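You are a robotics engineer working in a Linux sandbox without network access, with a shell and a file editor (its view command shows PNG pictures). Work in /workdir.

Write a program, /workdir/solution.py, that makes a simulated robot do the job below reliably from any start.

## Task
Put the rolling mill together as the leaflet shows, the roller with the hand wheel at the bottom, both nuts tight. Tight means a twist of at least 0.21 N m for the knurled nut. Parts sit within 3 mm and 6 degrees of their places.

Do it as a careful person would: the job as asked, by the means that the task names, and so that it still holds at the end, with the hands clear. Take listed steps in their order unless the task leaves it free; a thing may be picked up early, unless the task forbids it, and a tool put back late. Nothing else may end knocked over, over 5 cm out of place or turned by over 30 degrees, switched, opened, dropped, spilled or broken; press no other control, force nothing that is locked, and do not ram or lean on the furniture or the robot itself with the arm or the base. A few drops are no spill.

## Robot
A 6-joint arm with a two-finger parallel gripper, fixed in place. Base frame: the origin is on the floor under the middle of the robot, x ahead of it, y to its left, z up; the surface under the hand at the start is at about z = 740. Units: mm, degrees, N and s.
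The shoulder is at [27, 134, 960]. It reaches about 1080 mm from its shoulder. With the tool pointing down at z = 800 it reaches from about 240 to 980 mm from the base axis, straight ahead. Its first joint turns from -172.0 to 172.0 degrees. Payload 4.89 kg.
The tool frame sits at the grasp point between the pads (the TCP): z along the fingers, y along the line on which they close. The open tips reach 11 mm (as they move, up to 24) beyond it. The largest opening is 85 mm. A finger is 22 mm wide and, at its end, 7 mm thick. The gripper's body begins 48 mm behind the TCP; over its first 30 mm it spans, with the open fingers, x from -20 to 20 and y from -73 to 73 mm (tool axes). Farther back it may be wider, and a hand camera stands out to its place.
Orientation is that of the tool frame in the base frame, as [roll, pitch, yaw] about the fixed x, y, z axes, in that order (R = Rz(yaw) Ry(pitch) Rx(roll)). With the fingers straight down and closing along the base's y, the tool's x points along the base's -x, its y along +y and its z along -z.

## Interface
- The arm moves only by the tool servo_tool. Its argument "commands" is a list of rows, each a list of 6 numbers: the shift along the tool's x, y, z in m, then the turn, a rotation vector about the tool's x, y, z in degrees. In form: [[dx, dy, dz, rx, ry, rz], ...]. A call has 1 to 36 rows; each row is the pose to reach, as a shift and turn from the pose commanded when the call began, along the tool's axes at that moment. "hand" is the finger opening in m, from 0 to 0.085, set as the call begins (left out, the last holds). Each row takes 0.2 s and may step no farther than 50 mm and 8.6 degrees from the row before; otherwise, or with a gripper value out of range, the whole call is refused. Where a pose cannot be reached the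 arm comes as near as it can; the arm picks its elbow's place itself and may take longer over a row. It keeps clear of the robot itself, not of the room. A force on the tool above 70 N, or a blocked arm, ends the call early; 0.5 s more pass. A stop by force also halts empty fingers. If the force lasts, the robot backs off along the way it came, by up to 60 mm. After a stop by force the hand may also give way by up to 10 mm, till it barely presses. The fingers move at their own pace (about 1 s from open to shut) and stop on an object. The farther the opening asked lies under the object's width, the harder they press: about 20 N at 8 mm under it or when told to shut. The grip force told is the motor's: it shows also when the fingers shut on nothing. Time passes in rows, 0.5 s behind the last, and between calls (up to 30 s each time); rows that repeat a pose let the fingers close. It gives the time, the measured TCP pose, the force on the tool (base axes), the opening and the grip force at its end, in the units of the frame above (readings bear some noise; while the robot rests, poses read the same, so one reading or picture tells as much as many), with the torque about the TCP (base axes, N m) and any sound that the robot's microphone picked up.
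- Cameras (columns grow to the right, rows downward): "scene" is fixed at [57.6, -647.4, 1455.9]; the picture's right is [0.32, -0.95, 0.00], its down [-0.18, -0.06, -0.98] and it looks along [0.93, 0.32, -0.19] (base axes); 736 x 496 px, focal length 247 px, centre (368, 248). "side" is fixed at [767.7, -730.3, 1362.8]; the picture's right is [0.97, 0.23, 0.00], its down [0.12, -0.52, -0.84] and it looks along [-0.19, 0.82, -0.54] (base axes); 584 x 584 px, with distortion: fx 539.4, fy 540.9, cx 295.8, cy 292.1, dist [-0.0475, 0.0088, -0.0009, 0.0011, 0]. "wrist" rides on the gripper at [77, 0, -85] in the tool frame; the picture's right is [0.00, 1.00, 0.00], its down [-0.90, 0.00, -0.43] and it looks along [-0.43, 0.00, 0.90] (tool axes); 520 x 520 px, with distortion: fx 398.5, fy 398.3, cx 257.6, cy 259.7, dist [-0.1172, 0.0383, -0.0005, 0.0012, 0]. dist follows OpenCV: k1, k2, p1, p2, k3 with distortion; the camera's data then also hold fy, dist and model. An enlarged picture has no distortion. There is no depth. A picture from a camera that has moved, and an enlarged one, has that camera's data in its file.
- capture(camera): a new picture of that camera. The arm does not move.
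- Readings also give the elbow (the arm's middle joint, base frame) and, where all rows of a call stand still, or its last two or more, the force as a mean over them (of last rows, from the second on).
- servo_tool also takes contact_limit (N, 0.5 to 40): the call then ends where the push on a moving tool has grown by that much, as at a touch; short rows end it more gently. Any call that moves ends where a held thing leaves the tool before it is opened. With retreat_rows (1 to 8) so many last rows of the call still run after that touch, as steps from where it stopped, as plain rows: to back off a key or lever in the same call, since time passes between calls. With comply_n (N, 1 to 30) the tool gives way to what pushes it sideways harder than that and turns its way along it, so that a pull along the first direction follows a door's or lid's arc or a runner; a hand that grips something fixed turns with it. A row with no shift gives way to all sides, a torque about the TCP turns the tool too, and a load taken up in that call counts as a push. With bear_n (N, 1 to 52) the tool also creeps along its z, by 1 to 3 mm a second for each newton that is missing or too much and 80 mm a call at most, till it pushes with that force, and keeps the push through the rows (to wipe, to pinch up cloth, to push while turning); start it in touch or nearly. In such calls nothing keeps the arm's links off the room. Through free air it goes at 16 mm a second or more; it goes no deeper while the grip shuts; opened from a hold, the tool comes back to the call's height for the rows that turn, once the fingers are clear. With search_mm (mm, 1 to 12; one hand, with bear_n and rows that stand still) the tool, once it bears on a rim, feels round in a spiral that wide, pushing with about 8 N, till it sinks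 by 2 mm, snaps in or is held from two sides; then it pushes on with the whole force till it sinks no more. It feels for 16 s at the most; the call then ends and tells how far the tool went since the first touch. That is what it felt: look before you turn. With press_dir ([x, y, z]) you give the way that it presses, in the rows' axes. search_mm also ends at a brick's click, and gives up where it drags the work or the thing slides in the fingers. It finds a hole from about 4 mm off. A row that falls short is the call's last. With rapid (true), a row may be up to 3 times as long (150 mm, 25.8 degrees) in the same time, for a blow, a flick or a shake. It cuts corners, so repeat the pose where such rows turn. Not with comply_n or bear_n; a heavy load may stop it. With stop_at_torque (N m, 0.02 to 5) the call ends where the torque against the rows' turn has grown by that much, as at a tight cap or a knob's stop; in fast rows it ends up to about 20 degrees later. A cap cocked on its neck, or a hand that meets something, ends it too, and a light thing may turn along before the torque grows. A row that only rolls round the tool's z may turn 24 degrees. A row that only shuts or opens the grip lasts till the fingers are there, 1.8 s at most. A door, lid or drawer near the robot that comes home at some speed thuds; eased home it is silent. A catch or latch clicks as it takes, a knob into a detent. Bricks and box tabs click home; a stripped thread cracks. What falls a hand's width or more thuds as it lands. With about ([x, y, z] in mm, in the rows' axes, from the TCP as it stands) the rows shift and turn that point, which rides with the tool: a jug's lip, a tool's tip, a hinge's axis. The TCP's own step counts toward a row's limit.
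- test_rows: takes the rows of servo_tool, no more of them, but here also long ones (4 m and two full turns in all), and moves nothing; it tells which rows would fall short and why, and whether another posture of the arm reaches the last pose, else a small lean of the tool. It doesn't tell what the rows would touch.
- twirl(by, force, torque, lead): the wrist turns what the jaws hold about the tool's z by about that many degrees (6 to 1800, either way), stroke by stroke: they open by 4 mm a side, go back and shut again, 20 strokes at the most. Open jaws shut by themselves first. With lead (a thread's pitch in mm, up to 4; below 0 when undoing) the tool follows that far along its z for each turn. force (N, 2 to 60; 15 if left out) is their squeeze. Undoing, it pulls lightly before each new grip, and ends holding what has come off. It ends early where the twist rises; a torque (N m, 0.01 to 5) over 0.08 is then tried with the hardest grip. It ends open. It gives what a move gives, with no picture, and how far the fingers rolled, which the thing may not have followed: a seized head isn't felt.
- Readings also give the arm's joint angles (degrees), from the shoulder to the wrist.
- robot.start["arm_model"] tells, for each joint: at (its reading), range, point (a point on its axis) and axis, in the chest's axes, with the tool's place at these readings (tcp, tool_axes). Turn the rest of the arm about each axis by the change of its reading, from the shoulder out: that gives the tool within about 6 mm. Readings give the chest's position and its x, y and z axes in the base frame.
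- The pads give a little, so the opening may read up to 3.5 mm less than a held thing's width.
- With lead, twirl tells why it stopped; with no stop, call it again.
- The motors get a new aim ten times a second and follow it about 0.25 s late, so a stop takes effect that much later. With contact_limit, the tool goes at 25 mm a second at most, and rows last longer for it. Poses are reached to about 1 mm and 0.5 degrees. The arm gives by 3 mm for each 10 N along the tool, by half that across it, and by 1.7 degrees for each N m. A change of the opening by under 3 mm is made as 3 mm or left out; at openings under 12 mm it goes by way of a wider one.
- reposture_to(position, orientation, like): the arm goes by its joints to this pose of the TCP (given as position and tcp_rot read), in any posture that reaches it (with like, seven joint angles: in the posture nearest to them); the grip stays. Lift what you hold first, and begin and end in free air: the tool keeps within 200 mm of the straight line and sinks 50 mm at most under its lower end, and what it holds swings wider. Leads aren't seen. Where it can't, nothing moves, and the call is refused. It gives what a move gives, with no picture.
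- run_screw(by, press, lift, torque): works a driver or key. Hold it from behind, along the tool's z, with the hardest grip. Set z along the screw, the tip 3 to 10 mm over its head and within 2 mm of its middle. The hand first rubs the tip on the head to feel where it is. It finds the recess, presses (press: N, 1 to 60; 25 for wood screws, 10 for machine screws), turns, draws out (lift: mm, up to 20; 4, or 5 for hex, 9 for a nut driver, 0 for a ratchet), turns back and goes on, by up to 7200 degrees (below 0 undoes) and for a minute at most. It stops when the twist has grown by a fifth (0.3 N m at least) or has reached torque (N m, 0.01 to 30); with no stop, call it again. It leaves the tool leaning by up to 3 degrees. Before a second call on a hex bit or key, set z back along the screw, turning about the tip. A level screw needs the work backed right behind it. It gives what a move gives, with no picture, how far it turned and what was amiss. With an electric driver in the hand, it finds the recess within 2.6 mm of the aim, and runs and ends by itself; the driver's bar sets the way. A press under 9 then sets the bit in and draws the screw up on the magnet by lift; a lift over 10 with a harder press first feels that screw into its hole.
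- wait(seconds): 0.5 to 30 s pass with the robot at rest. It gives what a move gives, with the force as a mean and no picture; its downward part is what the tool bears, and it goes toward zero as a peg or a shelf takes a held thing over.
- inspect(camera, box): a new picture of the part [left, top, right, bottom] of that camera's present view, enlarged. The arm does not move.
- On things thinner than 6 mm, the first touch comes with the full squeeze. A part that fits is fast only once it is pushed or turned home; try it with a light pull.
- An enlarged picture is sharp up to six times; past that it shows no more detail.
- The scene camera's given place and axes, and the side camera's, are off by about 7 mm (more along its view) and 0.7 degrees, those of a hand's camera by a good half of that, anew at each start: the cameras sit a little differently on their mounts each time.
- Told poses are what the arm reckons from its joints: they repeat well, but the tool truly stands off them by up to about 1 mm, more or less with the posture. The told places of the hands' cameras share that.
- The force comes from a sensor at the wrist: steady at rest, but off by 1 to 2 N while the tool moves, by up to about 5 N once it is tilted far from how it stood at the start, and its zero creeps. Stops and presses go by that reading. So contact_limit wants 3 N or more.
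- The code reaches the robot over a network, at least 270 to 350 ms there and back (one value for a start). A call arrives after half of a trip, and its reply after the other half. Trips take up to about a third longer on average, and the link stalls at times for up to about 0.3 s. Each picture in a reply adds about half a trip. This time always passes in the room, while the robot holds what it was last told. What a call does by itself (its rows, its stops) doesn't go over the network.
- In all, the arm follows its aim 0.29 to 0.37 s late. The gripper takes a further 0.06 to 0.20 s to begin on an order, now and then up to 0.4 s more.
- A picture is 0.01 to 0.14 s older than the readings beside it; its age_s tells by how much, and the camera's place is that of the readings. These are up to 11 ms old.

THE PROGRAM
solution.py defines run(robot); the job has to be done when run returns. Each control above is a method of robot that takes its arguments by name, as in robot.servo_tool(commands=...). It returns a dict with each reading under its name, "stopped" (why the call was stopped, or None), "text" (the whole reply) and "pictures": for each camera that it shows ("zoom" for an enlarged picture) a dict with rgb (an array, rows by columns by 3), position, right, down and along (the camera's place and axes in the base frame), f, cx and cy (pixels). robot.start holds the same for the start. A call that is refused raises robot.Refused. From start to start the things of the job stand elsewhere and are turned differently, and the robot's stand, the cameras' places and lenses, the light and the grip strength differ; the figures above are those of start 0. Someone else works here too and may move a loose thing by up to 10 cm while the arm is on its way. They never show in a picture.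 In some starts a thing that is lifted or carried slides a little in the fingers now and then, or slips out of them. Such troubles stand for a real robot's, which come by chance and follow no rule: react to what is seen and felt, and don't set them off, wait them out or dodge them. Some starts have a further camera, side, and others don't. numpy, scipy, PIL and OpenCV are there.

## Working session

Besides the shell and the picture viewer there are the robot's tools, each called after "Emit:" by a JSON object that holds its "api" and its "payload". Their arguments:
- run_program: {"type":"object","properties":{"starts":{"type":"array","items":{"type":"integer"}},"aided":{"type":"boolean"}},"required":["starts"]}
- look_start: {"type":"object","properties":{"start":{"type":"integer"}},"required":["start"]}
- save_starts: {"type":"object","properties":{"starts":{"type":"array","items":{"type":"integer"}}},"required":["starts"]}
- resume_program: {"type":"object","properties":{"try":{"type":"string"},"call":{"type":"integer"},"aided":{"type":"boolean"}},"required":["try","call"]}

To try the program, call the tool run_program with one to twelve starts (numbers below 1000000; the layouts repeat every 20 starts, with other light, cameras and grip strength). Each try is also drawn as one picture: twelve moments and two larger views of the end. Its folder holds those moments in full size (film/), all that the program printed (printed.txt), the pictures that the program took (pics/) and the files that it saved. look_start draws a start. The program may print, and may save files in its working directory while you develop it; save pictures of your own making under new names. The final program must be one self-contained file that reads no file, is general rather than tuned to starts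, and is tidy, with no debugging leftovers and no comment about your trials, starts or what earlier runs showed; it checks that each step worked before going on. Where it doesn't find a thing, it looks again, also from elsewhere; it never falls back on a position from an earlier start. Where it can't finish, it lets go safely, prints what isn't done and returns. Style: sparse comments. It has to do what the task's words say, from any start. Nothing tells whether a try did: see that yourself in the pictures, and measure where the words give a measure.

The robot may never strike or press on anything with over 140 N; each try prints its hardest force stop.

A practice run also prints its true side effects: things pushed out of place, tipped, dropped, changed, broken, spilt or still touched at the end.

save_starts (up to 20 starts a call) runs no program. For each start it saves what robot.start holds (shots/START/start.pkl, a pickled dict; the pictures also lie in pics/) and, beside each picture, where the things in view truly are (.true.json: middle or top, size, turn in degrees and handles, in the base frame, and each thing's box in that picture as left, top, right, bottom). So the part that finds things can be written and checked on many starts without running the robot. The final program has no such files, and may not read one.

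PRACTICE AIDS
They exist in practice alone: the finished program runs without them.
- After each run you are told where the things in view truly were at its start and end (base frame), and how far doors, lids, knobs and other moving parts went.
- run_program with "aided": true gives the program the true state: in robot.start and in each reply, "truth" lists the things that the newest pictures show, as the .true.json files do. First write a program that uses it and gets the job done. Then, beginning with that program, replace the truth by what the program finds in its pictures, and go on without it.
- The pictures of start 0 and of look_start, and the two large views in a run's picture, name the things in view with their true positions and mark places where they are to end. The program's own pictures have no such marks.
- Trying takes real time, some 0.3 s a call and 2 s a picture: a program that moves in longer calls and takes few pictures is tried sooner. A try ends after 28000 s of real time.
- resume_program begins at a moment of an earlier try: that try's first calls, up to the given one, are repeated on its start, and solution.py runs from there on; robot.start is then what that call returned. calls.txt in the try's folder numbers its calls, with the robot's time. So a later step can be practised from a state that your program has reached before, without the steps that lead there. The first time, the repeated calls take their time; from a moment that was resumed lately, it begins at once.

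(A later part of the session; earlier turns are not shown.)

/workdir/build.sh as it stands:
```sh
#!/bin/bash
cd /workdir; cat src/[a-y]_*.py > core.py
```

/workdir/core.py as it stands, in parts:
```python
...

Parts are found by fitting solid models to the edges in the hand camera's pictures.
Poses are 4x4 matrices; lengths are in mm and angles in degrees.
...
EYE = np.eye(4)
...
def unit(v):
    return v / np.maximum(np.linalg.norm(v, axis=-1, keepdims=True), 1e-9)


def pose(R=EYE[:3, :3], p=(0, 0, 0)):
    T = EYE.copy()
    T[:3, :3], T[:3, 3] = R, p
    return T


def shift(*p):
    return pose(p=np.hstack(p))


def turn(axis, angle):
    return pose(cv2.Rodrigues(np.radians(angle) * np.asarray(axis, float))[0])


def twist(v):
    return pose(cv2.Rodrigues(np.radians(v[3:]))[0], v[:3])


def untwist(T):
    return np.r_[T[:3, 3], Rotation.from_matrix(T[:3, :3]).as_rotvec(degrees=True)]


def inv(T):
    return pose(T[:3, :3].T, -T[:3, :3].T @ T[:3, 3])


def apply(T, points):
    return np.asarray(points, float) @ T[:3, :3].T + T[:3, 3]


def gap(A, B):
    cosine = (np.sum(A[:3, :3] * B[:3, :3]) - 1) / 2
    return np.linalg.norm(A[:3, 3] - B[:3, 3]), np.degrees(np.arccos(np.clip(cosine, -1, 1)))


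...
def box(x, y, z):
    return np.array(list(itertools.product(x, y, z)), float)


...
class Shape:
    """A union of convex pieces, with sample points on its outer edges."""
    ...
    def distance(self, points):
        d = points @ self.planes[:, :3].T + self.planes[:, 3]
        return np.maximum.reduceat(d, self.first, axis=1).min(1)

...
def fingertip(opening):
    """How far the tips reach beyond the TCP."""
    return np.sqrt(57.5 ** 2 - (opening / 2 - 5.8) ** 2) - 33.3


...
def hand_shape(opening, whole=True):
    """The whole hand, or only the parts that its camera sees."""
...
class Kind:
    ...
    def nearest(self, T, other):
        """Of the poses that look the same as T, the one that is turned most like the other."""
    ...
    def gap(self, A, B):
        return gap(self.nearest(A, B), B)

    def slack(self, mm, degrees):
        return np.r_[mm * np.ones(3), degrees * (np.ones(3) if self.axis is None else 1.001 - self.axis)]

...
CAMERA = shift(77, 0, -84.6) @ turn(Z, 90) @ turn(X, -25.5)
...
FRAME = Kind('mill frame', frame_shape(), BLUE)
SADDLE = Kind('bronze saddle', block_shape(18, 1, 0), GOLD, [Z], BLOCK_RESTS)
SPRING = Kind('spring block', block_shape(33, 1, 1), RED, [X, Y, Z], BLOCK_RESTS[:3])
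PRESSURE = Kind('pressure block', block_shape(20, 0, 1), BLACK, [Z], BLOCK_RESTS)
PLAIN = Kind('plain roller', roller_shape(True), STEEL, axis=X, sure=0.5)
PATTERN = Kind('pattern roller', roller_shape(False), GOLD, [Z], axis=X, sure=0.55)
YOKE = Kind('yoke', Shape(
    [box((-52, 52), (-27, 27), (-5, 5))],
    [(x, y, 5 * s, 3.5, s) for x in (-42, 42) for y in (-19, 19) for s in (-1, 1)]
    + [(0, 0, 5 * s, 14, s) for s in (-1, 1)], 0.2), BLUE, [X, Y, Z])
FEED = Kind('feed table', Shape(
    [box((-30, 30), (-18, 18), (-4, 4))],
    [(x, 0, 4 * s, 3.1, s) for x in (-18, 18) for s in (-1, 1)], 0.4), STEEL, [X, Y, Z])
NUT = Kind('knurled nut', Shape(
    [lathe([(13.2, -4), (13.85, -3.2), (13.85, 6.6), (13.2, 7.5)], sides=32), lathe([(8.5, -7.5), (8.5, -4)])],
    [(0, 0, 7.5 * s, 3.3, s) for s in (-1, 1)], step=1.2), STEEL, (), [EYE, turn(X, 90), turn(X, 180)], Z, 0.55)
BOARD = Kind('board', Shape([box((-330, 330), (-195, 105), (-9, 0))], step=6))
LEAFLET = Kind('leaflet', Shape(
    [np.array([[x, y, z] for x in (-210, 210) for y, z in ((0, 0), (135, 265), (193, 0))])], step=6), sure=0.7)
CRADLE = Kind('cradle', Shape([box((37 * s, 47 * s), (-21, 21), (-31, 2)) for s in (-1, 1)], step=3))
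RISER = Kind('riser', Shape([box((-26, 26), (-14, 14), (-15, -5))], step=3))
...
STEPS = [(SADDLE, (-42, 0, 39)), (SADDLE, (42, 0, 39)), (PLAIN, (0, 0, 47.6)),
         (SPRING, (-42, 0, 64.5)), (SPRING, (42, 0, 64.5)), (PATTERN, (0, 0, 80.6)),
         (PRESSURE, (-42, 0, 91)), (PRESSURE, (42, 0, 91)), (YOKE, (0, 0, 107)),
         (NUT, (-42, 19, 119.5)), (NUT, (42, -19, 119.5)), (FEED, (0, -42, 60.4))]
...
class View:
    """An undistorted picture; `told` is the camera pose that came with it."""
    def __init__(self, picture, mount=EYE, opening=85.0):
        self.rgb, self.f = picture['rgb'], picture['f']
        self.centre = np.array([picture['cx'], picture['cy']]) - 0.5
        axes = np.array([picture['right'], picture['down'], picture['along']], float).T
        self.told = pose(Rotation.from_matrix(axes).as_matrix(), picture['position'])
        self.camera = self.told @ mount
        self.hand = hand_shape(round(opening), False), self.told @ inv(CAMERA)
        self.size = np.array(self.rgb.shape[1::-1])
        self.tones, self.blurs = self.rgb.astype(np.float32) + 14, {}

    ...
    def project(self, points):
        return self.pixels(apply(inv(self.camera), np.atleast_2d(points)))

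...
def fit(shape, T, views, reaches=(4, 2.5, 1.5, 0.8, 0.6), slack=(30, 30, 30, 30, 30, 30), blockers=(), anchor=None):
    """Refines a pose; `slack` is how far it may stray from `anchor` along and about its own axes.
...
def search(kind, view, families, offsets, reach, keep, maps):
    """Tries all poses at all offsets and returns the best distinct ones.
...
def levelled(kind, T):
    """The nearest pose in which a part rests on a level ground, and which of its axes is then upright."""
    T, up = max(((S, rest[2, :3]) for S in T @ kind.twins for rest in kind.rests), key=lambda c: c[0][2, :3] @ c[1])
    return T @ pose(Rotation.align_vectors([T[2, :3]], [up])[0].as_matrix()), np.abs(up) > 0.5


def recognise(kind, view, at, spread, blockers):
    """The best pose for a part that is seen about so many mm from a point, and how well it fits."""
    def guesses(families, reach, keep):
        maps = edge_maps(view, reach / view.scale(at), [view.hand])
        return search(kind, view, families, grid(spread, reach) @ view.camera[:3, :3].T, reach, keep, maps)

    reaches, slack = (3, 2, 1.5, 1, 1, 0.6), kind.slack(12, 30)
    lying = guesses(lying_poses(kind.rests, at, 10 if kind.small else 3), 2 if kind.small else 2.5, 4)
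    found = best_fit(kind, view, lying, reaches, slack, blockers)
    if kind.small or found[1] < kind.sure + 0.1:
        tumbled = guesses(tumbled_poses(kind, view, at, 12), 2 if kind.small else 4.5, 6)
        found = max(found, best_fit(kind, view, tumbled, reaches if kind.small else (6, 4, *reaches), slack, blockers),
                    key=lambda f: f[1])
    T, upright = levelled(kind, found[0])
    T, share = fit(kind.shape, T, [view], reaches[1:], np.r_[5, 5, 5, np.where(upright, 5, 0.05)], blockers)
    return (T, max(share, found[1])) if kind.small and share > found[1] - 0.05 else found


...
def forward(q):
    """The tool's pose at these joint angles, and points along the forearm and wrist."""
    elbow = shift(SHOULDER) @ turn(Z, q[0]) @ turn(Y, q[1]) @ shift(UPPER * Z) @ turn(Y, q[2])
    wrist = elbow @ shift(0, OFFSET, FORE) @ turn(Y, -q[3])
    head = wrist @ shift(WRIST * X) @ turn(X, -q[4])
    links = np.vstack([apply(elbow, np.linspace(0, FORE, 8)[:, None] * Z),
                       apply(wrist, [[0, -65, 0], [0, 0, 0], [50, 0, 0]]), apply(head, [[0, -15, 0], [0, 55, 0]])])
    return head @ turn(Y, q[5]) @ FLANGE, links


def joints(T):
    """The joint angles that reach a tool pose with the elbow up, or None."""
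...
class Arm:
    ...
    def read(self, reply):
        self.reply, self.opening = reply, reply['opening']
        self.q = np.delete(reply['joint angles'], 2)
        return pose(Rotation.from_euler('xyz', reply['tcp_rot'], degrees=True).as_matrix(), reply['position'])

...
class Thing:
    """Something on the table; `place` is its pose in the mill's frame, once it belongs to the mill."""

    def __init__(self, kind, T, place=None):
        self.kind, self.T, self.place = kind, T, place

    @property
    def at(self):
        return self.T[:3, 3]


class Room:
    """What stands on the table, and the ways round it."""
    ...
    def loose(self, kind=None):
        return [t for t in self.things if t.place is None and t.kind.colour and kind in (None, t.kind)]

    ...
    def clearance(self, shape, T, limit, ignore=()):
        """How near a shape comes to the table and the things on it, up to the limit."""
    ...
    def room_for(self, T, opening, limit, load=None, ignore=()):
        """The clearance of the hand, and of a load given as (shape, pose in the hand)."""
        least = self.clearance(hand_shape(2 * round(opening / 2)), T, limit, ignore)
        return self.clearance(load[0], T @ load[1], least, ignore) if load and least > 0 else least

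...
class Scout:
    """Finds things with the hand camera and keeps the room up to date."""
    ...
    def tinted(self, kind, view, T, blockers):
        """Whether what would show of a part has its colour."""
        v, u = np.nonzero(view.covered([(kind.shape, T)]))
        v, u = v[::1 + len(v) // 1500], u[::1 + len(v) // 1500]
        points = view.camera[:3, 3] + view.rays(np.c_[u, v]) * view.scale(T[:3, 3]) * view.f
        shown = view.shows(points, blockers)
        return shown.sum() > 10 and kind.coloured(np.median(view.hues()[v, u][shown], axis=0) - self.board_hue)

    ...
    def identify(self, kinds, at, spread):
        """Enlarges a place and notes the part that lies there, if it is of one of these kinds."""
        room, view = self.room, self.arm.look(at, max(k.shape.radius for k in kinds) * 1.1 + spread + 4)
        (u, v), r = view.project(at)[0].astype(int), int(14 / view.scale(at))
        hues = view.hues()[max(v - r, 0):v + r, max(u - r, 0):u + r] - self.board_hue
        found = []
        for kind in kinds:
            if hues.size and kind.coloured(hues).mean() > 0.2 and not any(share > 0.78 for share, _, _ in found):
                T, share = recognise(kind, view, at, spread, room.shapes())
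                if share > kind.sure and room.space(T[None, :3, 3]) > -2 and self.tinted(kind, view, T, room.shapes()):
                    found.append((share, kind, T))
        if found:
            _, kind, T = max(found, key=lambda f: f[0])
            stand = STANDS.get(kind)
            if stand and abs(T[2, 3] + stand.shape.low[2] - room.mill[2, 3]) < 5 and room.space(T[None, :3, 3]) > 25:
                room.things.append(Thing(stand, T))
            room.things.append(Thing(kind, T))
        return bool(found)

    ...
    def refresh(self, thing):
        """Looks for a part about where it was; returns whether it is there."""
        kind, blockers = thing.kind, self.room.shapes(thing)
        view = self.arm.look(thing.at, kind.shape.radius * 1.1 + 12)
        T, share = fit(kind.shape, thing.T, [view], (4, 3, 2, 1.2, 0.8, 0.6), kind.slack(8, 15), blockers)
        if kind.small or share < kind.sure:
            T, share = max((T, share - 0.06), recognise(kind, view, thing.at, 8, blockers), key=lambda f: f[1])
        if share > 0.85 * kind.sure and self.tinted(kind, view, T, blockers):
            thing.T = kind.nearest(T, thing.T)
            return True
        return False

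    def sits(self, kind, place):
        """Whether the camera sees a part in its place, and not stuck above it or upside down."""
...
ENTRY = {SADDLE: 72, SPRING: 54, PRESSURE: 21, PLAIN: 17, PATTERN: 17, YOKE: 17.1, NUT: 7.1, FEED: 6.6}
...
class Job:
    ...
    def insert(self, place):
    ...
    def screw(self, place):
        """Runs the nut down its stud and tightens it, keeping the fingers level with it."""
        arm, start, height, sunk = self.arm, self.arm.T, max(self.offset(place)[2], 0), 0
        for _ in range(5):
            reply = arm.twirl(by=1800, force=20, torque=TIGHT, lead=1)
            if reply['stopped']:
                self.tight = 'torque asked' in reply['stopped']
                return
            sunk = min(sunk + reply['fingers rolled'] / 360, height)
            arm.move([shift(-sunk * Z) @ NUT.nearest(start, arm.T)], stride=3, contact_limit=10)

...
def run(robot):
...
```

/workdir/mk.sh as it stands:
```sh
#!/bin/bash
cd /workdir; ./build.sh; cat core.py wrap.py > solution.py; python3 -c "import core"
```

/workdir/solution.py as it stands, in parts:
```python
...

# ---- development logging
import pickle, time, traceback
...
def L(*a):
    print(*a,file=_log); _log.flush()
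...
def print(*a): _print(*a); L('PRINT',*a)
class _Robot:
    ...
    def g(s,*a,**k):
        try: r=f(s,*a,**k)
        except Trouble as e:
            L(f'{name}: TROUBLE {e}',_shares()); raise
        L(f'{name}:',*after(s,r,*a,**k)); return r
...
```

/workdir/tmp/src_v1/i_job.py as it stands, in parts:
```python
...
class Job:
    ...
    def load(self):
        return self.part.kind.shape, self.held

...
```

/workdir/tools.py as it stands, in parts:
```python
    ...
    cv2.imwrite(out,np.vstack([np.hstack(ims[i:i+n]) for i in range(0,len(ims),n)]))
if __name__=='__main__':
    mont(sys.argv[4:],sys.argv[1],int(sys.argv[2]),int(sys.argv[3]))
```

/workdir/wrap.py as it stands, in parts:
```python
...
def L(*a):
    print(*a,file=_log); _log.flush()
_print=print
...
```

```bash
cd /workdir; cat > mock.py <<'E'
"""Crude offline stand-in for the robot, to exercise code paths."""
import sys, os, pickle, json, numpy as np, cv2, time
import core as C
from core import *
COL={FRAME:(25,70,125),YOKE:(25,70,125),SADDLE:(170,125,40),SPRING:(170,35,25),PRESSURE:(35,34,34),PLAIN:(175,170,160),PATTERN:(190,150,50),
     FEED:(190,184,172),NUT:(195,190,178),BOARD:(125,115,92),LEAFLET:(215,205,185),CRADLE:(70,65,55),RISER:(70,65,55)}
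TBL=Shape([box((-3000,3000),(-3000,3000),(-50,0))],step=1000)
def render(cam,f,c,items,rng,n=520):
    depth=np.full((n,n),np.inf,np.float32); img=np.zeros((n,n,3),np.float32); light=unit(np.array([.35,.5,.8]))
    for shape,T,col,holes in items:
        M=inv(T)@cam; ends=list(shape.first[1:])+[len(shape.planes)]
        for V,a,b in zip(shape.pieces,shape.first,ends):
            q=apply(inv(M),V)
            if q[:,2].max()<5: continue
            if q[:,2].min()<5: x0=y0=0; x1=y1=n
            else:
                uv=q[:,:2]/q[:,2:]*f+c; x0,y0=np.clip(np.floor(uv.min(0)),0,n).astype(int); x1,y1=np.clip(np.ceil(uv.max(0))+1,0,n).astype(int)
            if x1<=x0 or y1<=y0: continue
            u,v=np.meshgrid(np.arange(x0,x1),np.arange(y0,y1))
            R=(np.stack([(u-c[0])/f,(v-c[1])/f,np.ones_like(u)],-1)@M[:3,:3].T).astype(np.float32); P=shape.planes[a:b].astype(np.float32)
            h=(P[:,:3]@M[:3,3]+P[:,3]).astype(np.float32); r=R@P[:,:3].T
            with np.errstate(all='ignore'): t=-h/r
            te=np.where(r<0,t,-1e9); k=te.argmax(-1); en=te.max(-1); lv=np.where(r>=0,t,1e9).min(-1)
            ok=(en<lv)&(en>1)&(en<depth[y0:y1,x0:x1])
            sh=(0.62+0.42*(P[:,:3]@T[:3,:3].T@light))[k]
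            for x,y,rr in holes:
                p=M[:3,3]+R*en[...,None]; sh=np.where(np.hypot(p[...,0]-x,p[...,1]-y)<rr,0.15,sh)
            depth[y0:y1,x0:x1][ok]=en[ok]; img[y0:y1,x0:x1][ok]=sh[ok][:,None]*np.array(col,np.float32)
    return np.clip(cv2.GaussianBlur(img,(0,0),0.7)+rng.normal(0,1.5,img.shape),0,255).astype(np.uint8)
HOLES={YOKE:[(x,y,3.5) for x in(-42,42) for y in(-19,19)]+[(0,0,14)],FEED:[(-18,0,3.1),(18,0,3.1)],NUT:[(0,0,3.3)]}
class Refused(Exception): pass
class Mock:
    Refused=Refused
    def __init__(s,seed,slip=0.0,move=0.0,slide=0.0,rec='runs/008_start3/v030.pkl',shot=3):
        s.rng=np.random.default_rng(seed); s.slip,s.mv,s.slide=slip,move,slide
        r=pickle.load(open(rec,'rb')); K={k.name:k for k in vars(C).values() if isinstance(k,Kind)}
        s.things=[Thing(K[n],T.copy()) for n,T,_ in r['things']]; s.F=r['mill']; s.table=s.F[2,3]-9
        s.start=pickle.load(open(f'shots/{shot}/start.pkl','rb'))
        s.T=pose(Rotation.from_euler('xyz',s.start['tcp_rot'],degrees=True).as_matrix(),s.start['position'])
        s.op=s.asked=85.2; s.held=None; s.t=0; s.placed=set(); s.nut=None; s.events=[]
    def reply(s,stopped=None,**k):
        q=joints(s.T); q=s.q if q is None else q; s.q=q
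        return dict(time=s.t,position=list(s.T[:3,3].round(1)),tcp_rot=list(Rotation.from_matrix(s.T[:3,:3]).as_euler('xyz',degrees=True)),contact_force=[0,0,0],torque=[0,0,0],
                    opening=s.op,grasp_force=0,stopped=stopped,text='',**{'joint angles':list(np.insert(q,2,0))},**k)
    def room(s,*skip):
        r=Room(); r.table=s.table; r.things=[t for t in s.things if t not in skip]; return r
    def fall(s,th,tumble):
        k=th.kind
        for kk,p in STEPS:
            G=s.F@shift(p); d=(inv(G)@th.T)[:3,3]
            if kk is k and np.hypot(*d[:2])<1.3 and -3<d[2]<ENTRY[k]+4 and k.gap(th.T,G)[1]<4:
                th.T=k.nearest(G,th.T)
                if k is NUT: th.T=shift(min(d[2],7)*Z)@th.T
                return
        T=th.T
        if tumble: T=shift(*s.rng.normal(0,12,2),0)@pose(Rotation.random(random_state=s.rng).as_matrix(),T[:3,3])
        T=levelled(k,T)[0]; r=s.room(th)
        while r.clearance(k.shape,T,1)<0: T=shift(2*Z)@T
        while (c:=r.clearance(k.shape,T,30))>0.1: T=shift(-c*Z)@T
        th.T=T; s.events.append(f'{k.name} lies at {apply(inv(s.F),T[:3,3]).round()}')
    def servo_tool(s,commands,hand=None,contact_limit=None):
        if not 1<=len(commands)<=36: raise Refused('rows')
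        prev=EYE
        for c in commands:
            M=twist(np.array(c)*[1000,1000,1000,1,1,1]); g=gap(prev,M); prev=M
            if g[0]>50 or g[1]>8.6: raise Refused(f'step {g}')
        s.t+=1+0.2*len(commands)
        if hand is not None:
            if not 0<=hand<=0.085: raise Refused('hand')
            s.asked=hand*1000
            if s.held and s.asked>s.op: th=s.held[0]; s.held=None; s.fall(th,False)
            if not s.held:
                was,s.op=s.op,s.asked+0.2
                for th in s.things:
                    if th.kind.colour and th.kind is not FRAME and s.asked<was:
                        w=fingertip(s.asked+14); P=apply(s.T,box(np.arange(-10,11,2),np.arange(-was/2,was/2,0.2),np.arange(w-30,w,1.5)))
                        ins=th.kind.shape.distance(apply(inv(th.T),P))<0
                        if ins.any():
                            y=apply(inv(s.T),P[ins])[:,1]
                            if np.ptp(y)>s.asked: s.op=np.ptp(y); s.held=th,shift(0,-(y.max()+y.min())/2,0)@inv(s.T)@th.T
        T0=s.T
        for c in commands:
            T=T0@twist(np.array(c)*[1000,1000,1000,1,1,1])
            if joints(T) is None: s.events.append('OUT OF REACH')
            th=s.held and s.held[0]; r=s.room(th); hit=r.room_for(T,s.op,1)<-0.5
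            if th:
                P=T@s.held[1]; at=[(inv(s.F@shift(p))@P)[:3,3] for kk,p in STEPS if kk is th.kind]; at=[d for d in at if np.hypot(*d[:2])<1.2]
                hit|=(at[0][2]<(6.6 if th.kind is NUT else -0.6) and T[2,3]<s.T[2,3]) if at else r.clearance(th.kind.shape,P,1)<min(-0.6,r.clearance(th.kind.shape,th.T,1)-0.2)
            if hit:
                if not contact_limit: s.events.append(f'COLLISION at {apply(inv(s.F),T[:3,3]).round()}')
                return s.reply('force')
            d=gap(s.T,T)[0]; s.T=T
            if th:
                th.T=T@s.held[1]
                if d>8 and s.rng.random()<s.slide*d/250:
                    s.held=th,shift(s.rng.normal(0,1.5),0,abs(s.rng.normal(0,2)))@turn(Y,s.rng.normal(0,4))@s.held[1]; th.T=T@s.held[1]; s.events.append('slide')
                if d>8 and s.rng.random()<s.slip*d/250:
                    s.held=None; s.op=s.asked; s.events.append('slip'); s.fall(th,True); return s.reply('the held thing left the tool')
        if not s.held and len(commands)>8 and s.rng.random()<s.mv:
            c=[t for t in s.things if t.kind in(SADDLE,SPRING,PRESSURE,NUT) and np.hypot(*(t.at-s.F[:3,3])[:2])>70]
            if c:
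                th=min(c,key=lambda t:gap(t.T,s.T)[0]); T=shift(*s.rng.uniform(-70,70,2),12)@th.T
                if gap(th.T,s.T)[0]<120 and s.room(th).clearance(th.kind.shape,T,10)>=10: th.T=T; s.events.append('moved'); s.fall(th,False)
        return s.reply()
    def twirl(s,by,force,torque,lead):
        s.held=None; s.op=41.3; s.t+=60; s.T=s.T@turn(Z,s.rng.uniform(-20,20))
        th=min((t for t in s.things if t.kind is NUT),key=lambda t:gap(t.T,s.T)[0]); h=apply(inv(s.F),th.at)[2]-119.5; d=min(h,2.9)
        th.T=shift(-d*Z)@th.T
        return s.reply('the twist at the wrist rose to the torque asked for' if h<2.9 else None,**{'fingers rolled':d*360})
    def inspect(s,camera,box):
        l,t,r,b=box; L=s.start['pictures']['wrist']; cam=s.T@CAMERA
        xy=(np.array([l+r,t+b])/2-[L['cx'],L['cy']])/L['f']; f=L['f']*520/(r-l); c=260-xy*f
        items=[(TBL,shift(0,0,s.table),(190,150,90),())]+[(t.kind.shape,t.T,COL[t.kind],HOLES.get(t.kind,())) for t in s.things]+[(hand_shape(round(s.op,1),False),s.T,(60,58,52),())]
        return dict(pictures=dict(zoom=dict(rgb=render(cam,f,c-.5,items,s.rng),f=f,cx=c[0],cy=c[1],position=cam[:3,3],right=cam[:3,0],down=cam[:3,1],along=cam[:3,2])))
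if __name__=='__main__':
    seed=int(sys.argv[1]); m=Mock(seed,*map(float,sys.argv[2:5])); os.makedirs(f'tmp/mock{seed}',exist_ok=True); src=open('solution.py').read(); os.chdir(f'tmp/mock{seed}'); os.system('rm -f *')
    C.open=open; exec(src[src.index('# ---- development logging'):],vars(C)); t=time.time(); C.run(m)
    print(m.events); print('robot',m.t,'real',time.time()-t)
    print([round(min(k.gap(t.T,m.F@shift(p))[0] for t in m.things if t.kind is k),1) for k,p in STEPS])
E
export OMP_NUM_THREADS=1 OPENBLAS_NUM_THREADS=1; (timeout 550 python3 mock.py 1 0 0 0 > tmp/m1.txt 2>&1 &  timeout 550 python3 mock.py 2 0.3 0.15 0.3 > tmp/m2.txt 2>&1; wait); tail -n 20 tmp/m1.txt tmp/m2.txt
```

```text
==> tmp/m1.txt <==
           ~~~~~~~^^^^^^^^^^^^^^^^^^^^^^^^^^^^^^^^^^^^^^^^^^^^^^^^^^^^^^^^^^^^^^^^^^^^^^^^^
  File "/workdir/core.py", line 801, in go
    return path is not None and self.arm.move(path, opening)
                                ~~~~~~~~~~~~~^^^^^^^^^^^^^^^
  File "/workdir/core.py", line 638, in move
    reached = self.read(self.robot.servo_tool(commands=commands, **options))
                        ~~~~~~~~~~~~~~~~~~~~~^^^^^^^^^^^^^^^^^^^^^^^^^^^^^^
  File "<string>", line 18, in call
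  File "<string>", line 6, in L
TypeError: print() got an unexpected keyword argument 'file'

During handling of the above exception, another exception occurred:

Traceback (most recent call last):
  File "/workdir/mock.py", line 117, in <module>
    C.open=open; exec(src[src.index('# ---- development logging'):],vars(C)); t=time.time(); C.run(m)
                                                                                             ~~~~~^^^
  File "<string>", line 80, in run
  File "<string>", line 6, in L
TypeError: print() got an unexpected keyword argument 'file'

==> tmp/m2.txt <==
           ~~~~~~~^^^^^^^^^^^^^^^^^^^^^^^^^^^^^^^^^^^^^^^^^^^^^^^^^^^^^^^^^^^^^^^^^^^^^^^^^
  File "/workdir/core.py", line 801, in go
    return path is not None and self.arm.move(path, opening)
                                ~~~~~~~~~~~~~^^^^^^^^^^^^^^^
  File "/workdir/core.py", line 638, in move
    reached = self.read(self.robot.servo_tool(commands=commands, **options))
                        ~~~~~~~~~~~~~~~~~~~~~^^^^^^^^^^^^^^^^^^^^^^^^^^^^^^
  File "<string>", line 18, in call
  File "<string>", line 6, in L
TypeError: print() got an unexpected keyword argument 'file'

During handling of the above exception, another exception occurred:

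Traceback (most recent call last):
  File "/workdir/mock.py", line 117, in <module>
    C.open=open; exec(src[src.index('# ---- development logging'):],vars(C)); t=time.time(); C.run(m)
                                                                                             ~~~~~^^^
  File "<string>", line 80, in run
  File "<string>", line 6, in L
TypeError: print() got an unexpected keyword argument 'file'
```

```bash
cd /workdir; sed -i "s/^    print(\*a,file=_log); _log.flush()/    _print(*a,file=_log); _log.flush()/" wrap.py; ./mk.sh
export OMP_NUM_THREADS=1 OPENBLAS_NUM_THREADS=1; (timeout 550 python3 mock.py 1 0 0 0 > tmp/m1.txt 2>&1 &  timeout 550 python3 mock.py 2 0.3 0.15 0.3 > tmp/m2.txt 2>&1; wait); tail -n 20 tmp/m1.txt tmp/m2.txt | cut -c1-600
```

```text
==> tmp/m1.txt <==
The mill is put together and both nuts are tight.
['spring block lies at [ 170. -149.   17.]']
robot 763.0000000000003 real 89.36509227752686
[np.float64(0.0), np.float64(0.0), np.float64(0.0), np.float64(0.0), np.float64(0.0), np.float64(0.0), np.float64(0.0), np.float64(0.0), np.float64(0.0), np.float64(0.5), np.float64(0.3), np.float64(0.0)]

==> tmp/m2.txt <==
Starting the step anew: the bronze saddle is no longer where it was.
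Starting the step anew: the hand could not line up with the bronze saddle.
Starting the step anew: the hand could not line up with the bronze saddle.
Starting the step anew: the bronze saddle slipped out of the fingers.
Starting the step anew: the plain roller slipped out of the fingers.
Starting the step anew: the plain roller slipped out of the fingers.
Starting the step anew: the spring block slipped out of the fingers.
Starting the step anew: the spring block slipped out of the fingers.
Starting the step anew: the fingers did not get hold of the spring block.
Starting the step anew: the spring block slipped out of the fingers.
Starting the step anew: the spring block is no longer where it was.
Starting the step anew: the pattern roller slipped out of the fingers.
Starting the step anew: the pattern roller slipped out of the fingers.
Starting the step anew: the pressure block slipped out of the fingers.
Starting the step anew: the pressure block slipped out of the fingers.
Starting the step anew: the fingers did not get hold of the knurled nut.
The mill is put together and both nuts are tight.
['moved', 'bronze saddle lies at [136.  67.  10.]', 'slide', 'slip', 'bronze saddle lies at [ 294. -114.   25.]', 'slide', 'slide', 'slip', 'plain roller lies at [-170.   49.   49.]', 'slide', 'slip', 'plain roller lies at [  1.  -5. 125.]', 'COLLISION at [  8.  -0. 126.]', 'spring block lies at [ 170. -149.   17.]', 'slip', 'spring block lies at [ 151. -116.   11.]', 'spring block lies at [150. -90.  17.]', 'slide', 'slip', 'spring block lies at [ 80. -27.  88.]', 'spring block lies at [150. -90.  17.]', 'moved', 'spring block lies at [126. -51.  17.]', 'slip', 'spring block lies at [ 70. -15
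robot 1351.6000000000013 real 291.0573031902313
[np.float64(0.0), np.float64(0.0), np.float64(0.0), np.float64(0.0), np.float64(0.0), np.float64(0.0), np.float64(0.0), np.float64(0.0), np.float64(0.0), np.float64(0.5), np.float64(0.3), np.float64(0.0)]
```

```bash
cd /workdir; grep -n -B22 -m1 'could not line up' tmp/mock2/log.txt | cut -c1-200; grep -n -B8 'did not get hold' tmp/mock2/log.txt | grep -v PRINT| cut -c1-170
```

```text
37-survey:
38-  [28] servo_tool 27 {'hand': 0.0368} t=21 p=[np.float64(743.9), np.float64(65.2), np.float64(837.8)] F=[0, 0, 0] op=37.0 g=0  
39-refresh: False [110.89  35.05  10.57   0.17   0.17 140.14] v29 bronze saddle=0.34
40-approach: TROUBLE the bronze saddle is no longer where it was v29 bronze saddle=0.34
41-PRINT Starting the step anew: the bronze saddle is no longer where it was.
42-  [30] servo_tool 9 {'hand': 0.085} t=24 p=[np.float64(643.0), np.float64(119.7), np.float64(1092.0)] F=[0, 0, 0] op=85.2 g=0  
43-refit_mill: True [640.57 118.83 751.29  -0.01   0.11 -45.  ] v31 mill frame=0.54
44-  [32] servo_tool 4 {'hand': 0.085} t=26 p=[np.float64(746.3), np.float64(66.0), np.float64(1052.4)] F=[0, 0, 0] op=85.2 g=0  
45-identify: True [ 48.71 112.27   8.18] v34 spring block=0.82
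46-identify: True [137.18  67.01   8.29] v35 bronze saddle=0.90
47-survey: 
48-    bronze saddle [ 321.47 -135.15    7.55] tilt 1 
49-    bronze saddle [136.28  66.49   8.44] tilt 0
50-  [36] servo_tool 21 {'hand': 0.0368} t=31 p=[np.float64(783.8), np.float64(69.0), np.float64(849.4)] F=[0, 0, 0] op=37.0 g=0  
51-  [37] servo_tool 3 {'hand': 0.0368} t=32 p=[np.float64(784.0), np.float64(69.5), np.float64(835.5)] F=[0, 0, 0] op=37.0 g=0  
52-refresh: True [ 136.07   66.24    8.41 -169.13   61.38   -0.12] v38 bronze saddle=0.84
53-  [39] servo_tool 15 {'hand': 0.048} t=36 p=[np.float64(780.1), np.float64(108.9), np.float64(828.1)] F=[0, 0, 0] op=48.2 g=0  
54-refresh: True [135.69  67.08   8.07  -0.1   -0.1  140.11] v40 bronze saddle=0.91
55-  [41] servo_tool 15 {'hand': 0.0368} t=40 p=[np.float64(784.0), np.float64(70.3), np.float64(835.1)] F=[0, 0, 0] op=37.0 g=0  
56-refresh: True [ 136.02   66.17    8.53 -169.13   61.36   -0.12] v42 bronze saddle=0.83
57-  [43] servo_tool 15 {'hand': 0.048} t=44 p=[np.float64(780.0), np.float64(108.9), np.float64(828.2)] F=[0, 0, 0] op=48.2 g=0  
58-refresh: True [135.69  67.09   8.05  -0.1   -0.1  140.12] v44 bronze saddle=0.90
59:approach: TROUBLE the hand could not line up with the bronze saddle v44 bronze saddle=0.90
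353-  [276] servo_tool 11 {'hand': 0.0368} t=466 p=[np.float64(683.2), np.float64(-50.8), np.float64(852.2)] F=[0, 0, 0] op=37.0 g=0  
354-refresh: True [149.63 -90.08  16.06  -0.16   0.15 105.05] v277 spring block=0.87
355-approach: spring block direct w=20.8 open=36.8 cost=0 lean=0
356-  [278] servo_tool 3 {} t=468 p=[np.float64(682.8), np.float64(-50.6), np.float64(833.8)] F=[0, 0, 0] op=37.0 g=0  
357-  [279] servo_tool 11 {'contact_limit': 6} t=471 p=[np.float64(682.8), np.float64(-50.6), np.float64(793.8)] F=[0, 0, 0] op=37.0 g=0  
358-  [280] servo_tool 1 {'hand': 0.0068} t=472 p=[np.float64(682.8), np.float64(-50.6), np.float64(793.8)] F=[0, 0, 0] op=7.000000000000001 g=0  
359-  [281] servo_tool 1 {'hand': 0.0368} t=473 p=[np.float64(682.8), np.float64(-50.6), np.float64(793.8)] F=[0, 0, 0] op=37.0 g=0  
360-  [282] servo_tool 5 {} t=475 p=[np.float64(682.8), np.float64(-50.6), np.float64(848.8)] F=[0, 0, 0] op=37.0 g=0  
361:take: TROUBLE the fingers did not get hold of the spring block v277 spring block=0.87
--
702-  [544] servo_tool 12 {'hand': 0.0437} t=1106 p=[np.float64(701.3), np.float64(-185.4), np.float64(831.9)] F=[0, 0, 0] op=43.900000000000006 g=0  
703-refresh: True [ 258.51 -171.22    6.08   -0.      0.01   81.76] v545 knurled nut=0.89
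704-approach: knurled nut direct w=27.7 open=43.7 cost=0 lean=0
705-  [546] servo_tool 2 {} t=1107 p=[np.float64(701.4), np.float64(-185.0), np.float64(817.8)] F=[0, 0, 0] op=43.900000000000006 g=0  
706-  [547] servo_tool 11 {'contact_limit': 6} t=1110 p=[np.float64(701.4), np.float64(-185.0), np.float64(777.8)] F=[0, 0, 0] op=43.900000000000006 g=0  
707-  [548] servo_tool 1 {'hand': 0.0137} t=1112 p=[np.float64(701.4), np.float64(-185.0), np.float64(777.8)] F=[0, 0, 0] op=13.899999999999999 g=0  
708-  [549] servo_tool 1 {'hand': 0.0437} t=1113 p=[np.float64(701.4), np.float64(-185.0), np.float64(777.8)] F=[0, 0, 0] op=43.900000000000006 g=0  
709-  [550] servo_tool 5 {} t=1115 p=[np.float64(701.4), np.float64(-185.0), np.float64(832.8)] F=[0, 0, 0] op=43.900000000000006 g=0  
710:take: TROUBLE the fingers did not get hold of the knurled nut v545 knurled nut=0.89
```

```bash
cd /workdir; python3 - <<'E'
def sub(f,a,b,n=1):
    s=open(f).read(); assert s.count(a)>=1,(f,a); open(f,'w').write(s.replace(a,b,n))
sub('src/d_search.py','''def recognise(''','''def settle(kind, view, T, share, blockers):
    """Takes a small part to stand level where that fits about as well."""
    S, upright = levelled(kind, T)
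    S, level = fit(kind.shape, S, [view], (2, 1.5, 1, 1, 0.6), np.r_[5, 5, 5, np.where(upright, 5, 0.05)], blockers)
    return (S, max(level, share)) if kind.small and level > share - 0.05 else (T, share)


def recognise(''')
sub('src/d_search.py','''    T, upright = levelled(kind, found[0])
    T, share = fit(kind.shape, T, [view], reaches[1:], np.r_[5, 5, 5, np.where(upright, 5, 0.05)], blockers)
    return (T, max(share, found[1])) if kind.small and share > found[1] - 0.05 else found
''','''    return settle(kind, view, *found, blockers)
''')
sub('src/f_room.py','''    def __init__(self, kind, T, place=None):
        self.kind, self.T, self.place = kind, T, place
''','''    def __init__(self, kind, T, place=None, views=()):
        self.kind, self.T, self.place, self.views = kind, T, place, list(views)
''')
sub('src/g_scout.py',"            room.things.append(Thing(kind, T))\n","            room.things.append(Thing(kind, T, views=[view]))\n")
sub('src/g_scout.py','''        """Looks for a part about where it was; returns whether it is there."""
''','''        """Looks for a part about where it was; earlier pictures decide between poses that fit alike."""
''')
sub('src/g_scout.py','''        if kind.small or share < kind.sure:
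            T, share = max((T, share - 0.06), recognise(kind, view, thing.at, 8, blockers), key=lambda f: f[1])
        if share > 0.85 * kind.sure and self.tinted(kind, view, T, blockers):
            thing.T = kind.nearest(T, thing.T)
''','''        if kind.small or share < kind.sure:
            found = [settle(kind, view, T, share, blockers), recognise(kind, view, thing.at, 8, blockers)]
            T, share = max((f for f in found if f[1] > max(found[0][1], found[1][1]) - 0.15), key=lambda f: f[1] + sum(
                fit(kind.shape, f[0], [v], (2, 1, 0.6), kind.slack(2, 1), blockers)[1] for v in thing.views))
        if share > 0.85 * kind.sure and self.tinted(kind, view, T, blockers):
            thing.T, thing.views = kind.nearest(T, thing.T), thing.views[-2:] + [view]
''')
E
./mk.sh
cat > replay.py <<'E'
from dev import *
import core as C
K={k.name:k for k in vars(C).values() if isinstance(k,Kind)}
class FakeArm:
    def __init__(s,v): s.v=v
    def look(s,*a): return s.v
def load(run,n):
    r=pickle.load(open(f'{run}/v{n:03d}.pkl','rb')); p=dict(r['pic']); p['rgb']=cv2.imdecode(p['rgb'],1)
    v=View(p,r['mount'],r['opening']); room=Room(); room.mill=r['mill']; room.table=r['mill'][2,3]-9
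    room.things=[Thing(K[n],T,pl) for n,T,pl in r['things']]
    sc=Scout(FakeArm(v),room); sc.board_hue=r['hue']
    return v,room,sc,r
E
cat > t12.py <<'E'
from replay import *
import re
for run in ('runs/008_start3','runs/008_start0'):
    log=open(run+'/log.txt').read(); k=0
    for l in log.split('\n'):
        if l.startswith('check:'):
            n=int(re.search(r' v(\d+)',l)[1]); v,room,sc,r=load(run,n); kind,p=STEPS[k]; k+=1
            room.things=[t for t in room.things if not(t.kind is kind and t.place is None and gap(t.T,room.mill@shift(p))[0]<20)]
            t=time.time(); ok=sc.sits(kind,shift(p)); m=room.mill
            wrong=[sc.sits(kind,shift(0,0,h)@shift(p)) for h in (-9,-4,4)]
            print(n,kind.name,ok,wrong,f'{time.time()-t:.1f}')
        if l.startswith('refresh:'):
            n=int(re.search(r' v(\d+)',l)[1]); v,room,sc,r=load(run,n)
            th=min(room.loose(),key=lambda t:np.linalg.norm(v.project(t.at)[0]-260)); ok=sc.refresh(th)
            print('    refresh',n,th.kind.name,ok,untwist(inv(room.mill)@th.T))
E
export OMP_NUM_THREADS=1 OPENBLAS_NUM_THREADS=1; (timeout 500 python3 mock.py 3 0.3 0.1 0.3 > tmp/m2.txt 2>&1 & python3 t12.py; wait); tail -n 22 tmp/m2.txt | cut -c1-300
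```

```text
    refresh 30 bronze saddle True [112.85  36.12   9.78  -0.13  -0.01 140.23]
46 bronze saddle False [np.False_, np.False_, np.False_] 0.6
    refresh 48 bronze saddle True [ 321.11 -135.63    9.04   -0.02    0.2  -176.06]
61 bronze saddle False [np.False_, np.False_, np.False_] 0.6
    refresh 63 plain roller True [-208.72   55.58   29.81    0.14   -0.65   -0.11]
78 plain roller True [np.False_, np.False_, np.False_] 1.3
    refresh 80 spring block True [ 48.6  112.06  11.53   5.25  30.45 158.23]
    refresh 92 spring block True [192.87 -54.26  16.82  -0.12   0.02 101.93]
105 spring block True [np.False_, np.False_, np.False_] 0.8
    refresh 107 spring block True [ 169.97 -149.2    16.36    0.1    -0.27  165.16]
124 spring block True [np.False_, np.False_, np.True_] 0.8
    refresh 126 pattern roller True [-210.    -29.14   30.74    0.05   -0.28  179.94]
141 pattern roller True [np.False_, np.False_, np.False_] 1.2
    refresh 143 pressure block True [  -7.91 -139.08    9.74    0.06   -0.13  -80.1 ]
160 pressure block True [np.False_, np.False_, np.False_] 0.8
    refresh 162 pressure block True [233.85  39.45   9.53   0.11  -0.07 137.21]
177 pressure block True [np.False_, np.False_, np.False_] 0.8
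    refresh 179 yoke True [-189.97 -114.74   14.97    0.07    0.06    0.01]
192 yoke True [np.False_, np.False_, np.False_] 1.2
    refresh 194 knurled nut True [  79.48 -141.5     7.79    0.04   -0.06 -159.9 ]
210 knurled nut True [np.False_, np.False_, np.False_] 0.8
    refresh 212 knurled nut True [ 258.84 -172.21    7.27   -0.02   -0.06 -165.  ]
228 knurled nut True [np.False_, np.False_, np.True_] 0.8
    refresh 230 feed table True [ 260.62  -94.91   14.98    0.63    1.14 -179.65]
248 feed table True [np.False_, np.False_, np.False_] 0.8
    refresh 42 bronze saddle True [105.18  60.73  10.27  -0.13   0.07 159.  ]
55 bronze saddle False [np.False_, np.False_, np.False_] 0.6
    refresh 57 bronze saddle True [  84.84 -157.15    9.44    0.02    0.02 -117.67]
70 bronze saddle True [np.False_, np.False_, np.False_] 0.7
    refresh 72 plain roller True [-209.59   55.13   30.49    0.06   -0.12   -0.04]
85 plain roller True [np.False_, np.False_, np.False_] 1.2
    refresh 87 spring block True [ 251.08 -156.78   17.31   -0.17    0.05  152.79]
100 spring block True [np.False_, np.False_, np.False_] 0.8
    refresh 102 spring block True [ 268.95  159.1     8.04    0.      0.05 -165.87]
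117 spring block True [np.False_, np.False_, np.False_] 0.8
    refresh 119 pattern roller True [-209.55  -29.92   30.13    0.18   -0.07  179.96]
132 pattern roller True [np.False_, np.False_, np.False_] 1.1
    refresh 134 pressure block True [ 126.39  -12.89   10.36    0.13   -0.05 -134.43]
147 pressure block True [np.False_, np.False_, np.True_] 0.8
    refresh 149 pressure block True [127.64 131.38   1.54 -31.77 -85.84 -31.79]
    refresh 161 pressure block True [ -30.43 -149.81   10.46 -107.29   33.77  107.34]
    refresh 173 pressure block True [ -30.23 -149.48    9.96    0.04   -0.02  164.68]
Starting the step anew: the plain roller slipped out of the fingers.
Starting the step anew: the plain roller slipped out of the fingers.
Starting the step anew: the plain roller slipped out of the fingers.
Starting the step anew: the spring block slipped out of the fingers.
Starting the step anew: the fingers did not get hold of the spring block.
Starting the step anew: the spring block is no longer where it was.
Starting the step anew: the spring block slipped out of the fingers.
Starting the step anew: the spring block slipped out of the fingers.
Starting the step anew: the yoke slipped out of the fingers.
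Starting the step anew: no yoke was found that the hand has room to take.
Starting the step anew: no yoke was found that the hand has room to take.
Starting the step anew: no yoke was found that the hand has room to take.
Starting the step anew: no yoke was found that the hand has room to take.
Starting the step anew: no yoke was found that the hand has room to take.
Starting the step anew: no yoke was found that the hand has room to take.
Stopped: the yoke could not be fitted. Not fitted: yoke, knurled nut, knurled nut, feed table.
['slip', 'plain roller lies at [-193.   62.   49.]', 'slip', 'plain roller lies at [-78.  43.  32.]', 'slide', 'slip', 'plain roller lies at [ 16.   6. 123.]', 'COLLISION at [  8.  -0. 156.]', 'spring block lies at [ 170. -149.   17.]', 'slip', 'spring block lies at [ 90. -38.  77.]', 'moved', 'spri
robot 645.9999999999999 real 185.53805375099182
[np.float64(0.0), np.float64(0.0), np.float64(0.0), np.float64(0.0), np.float64(0.0), np.float64(0.0), np.float64(0.0), np.float64(0.0), np.float64(30.7), np.float64(230.1), np.float64(170.0), np.float64(270.9)]
```

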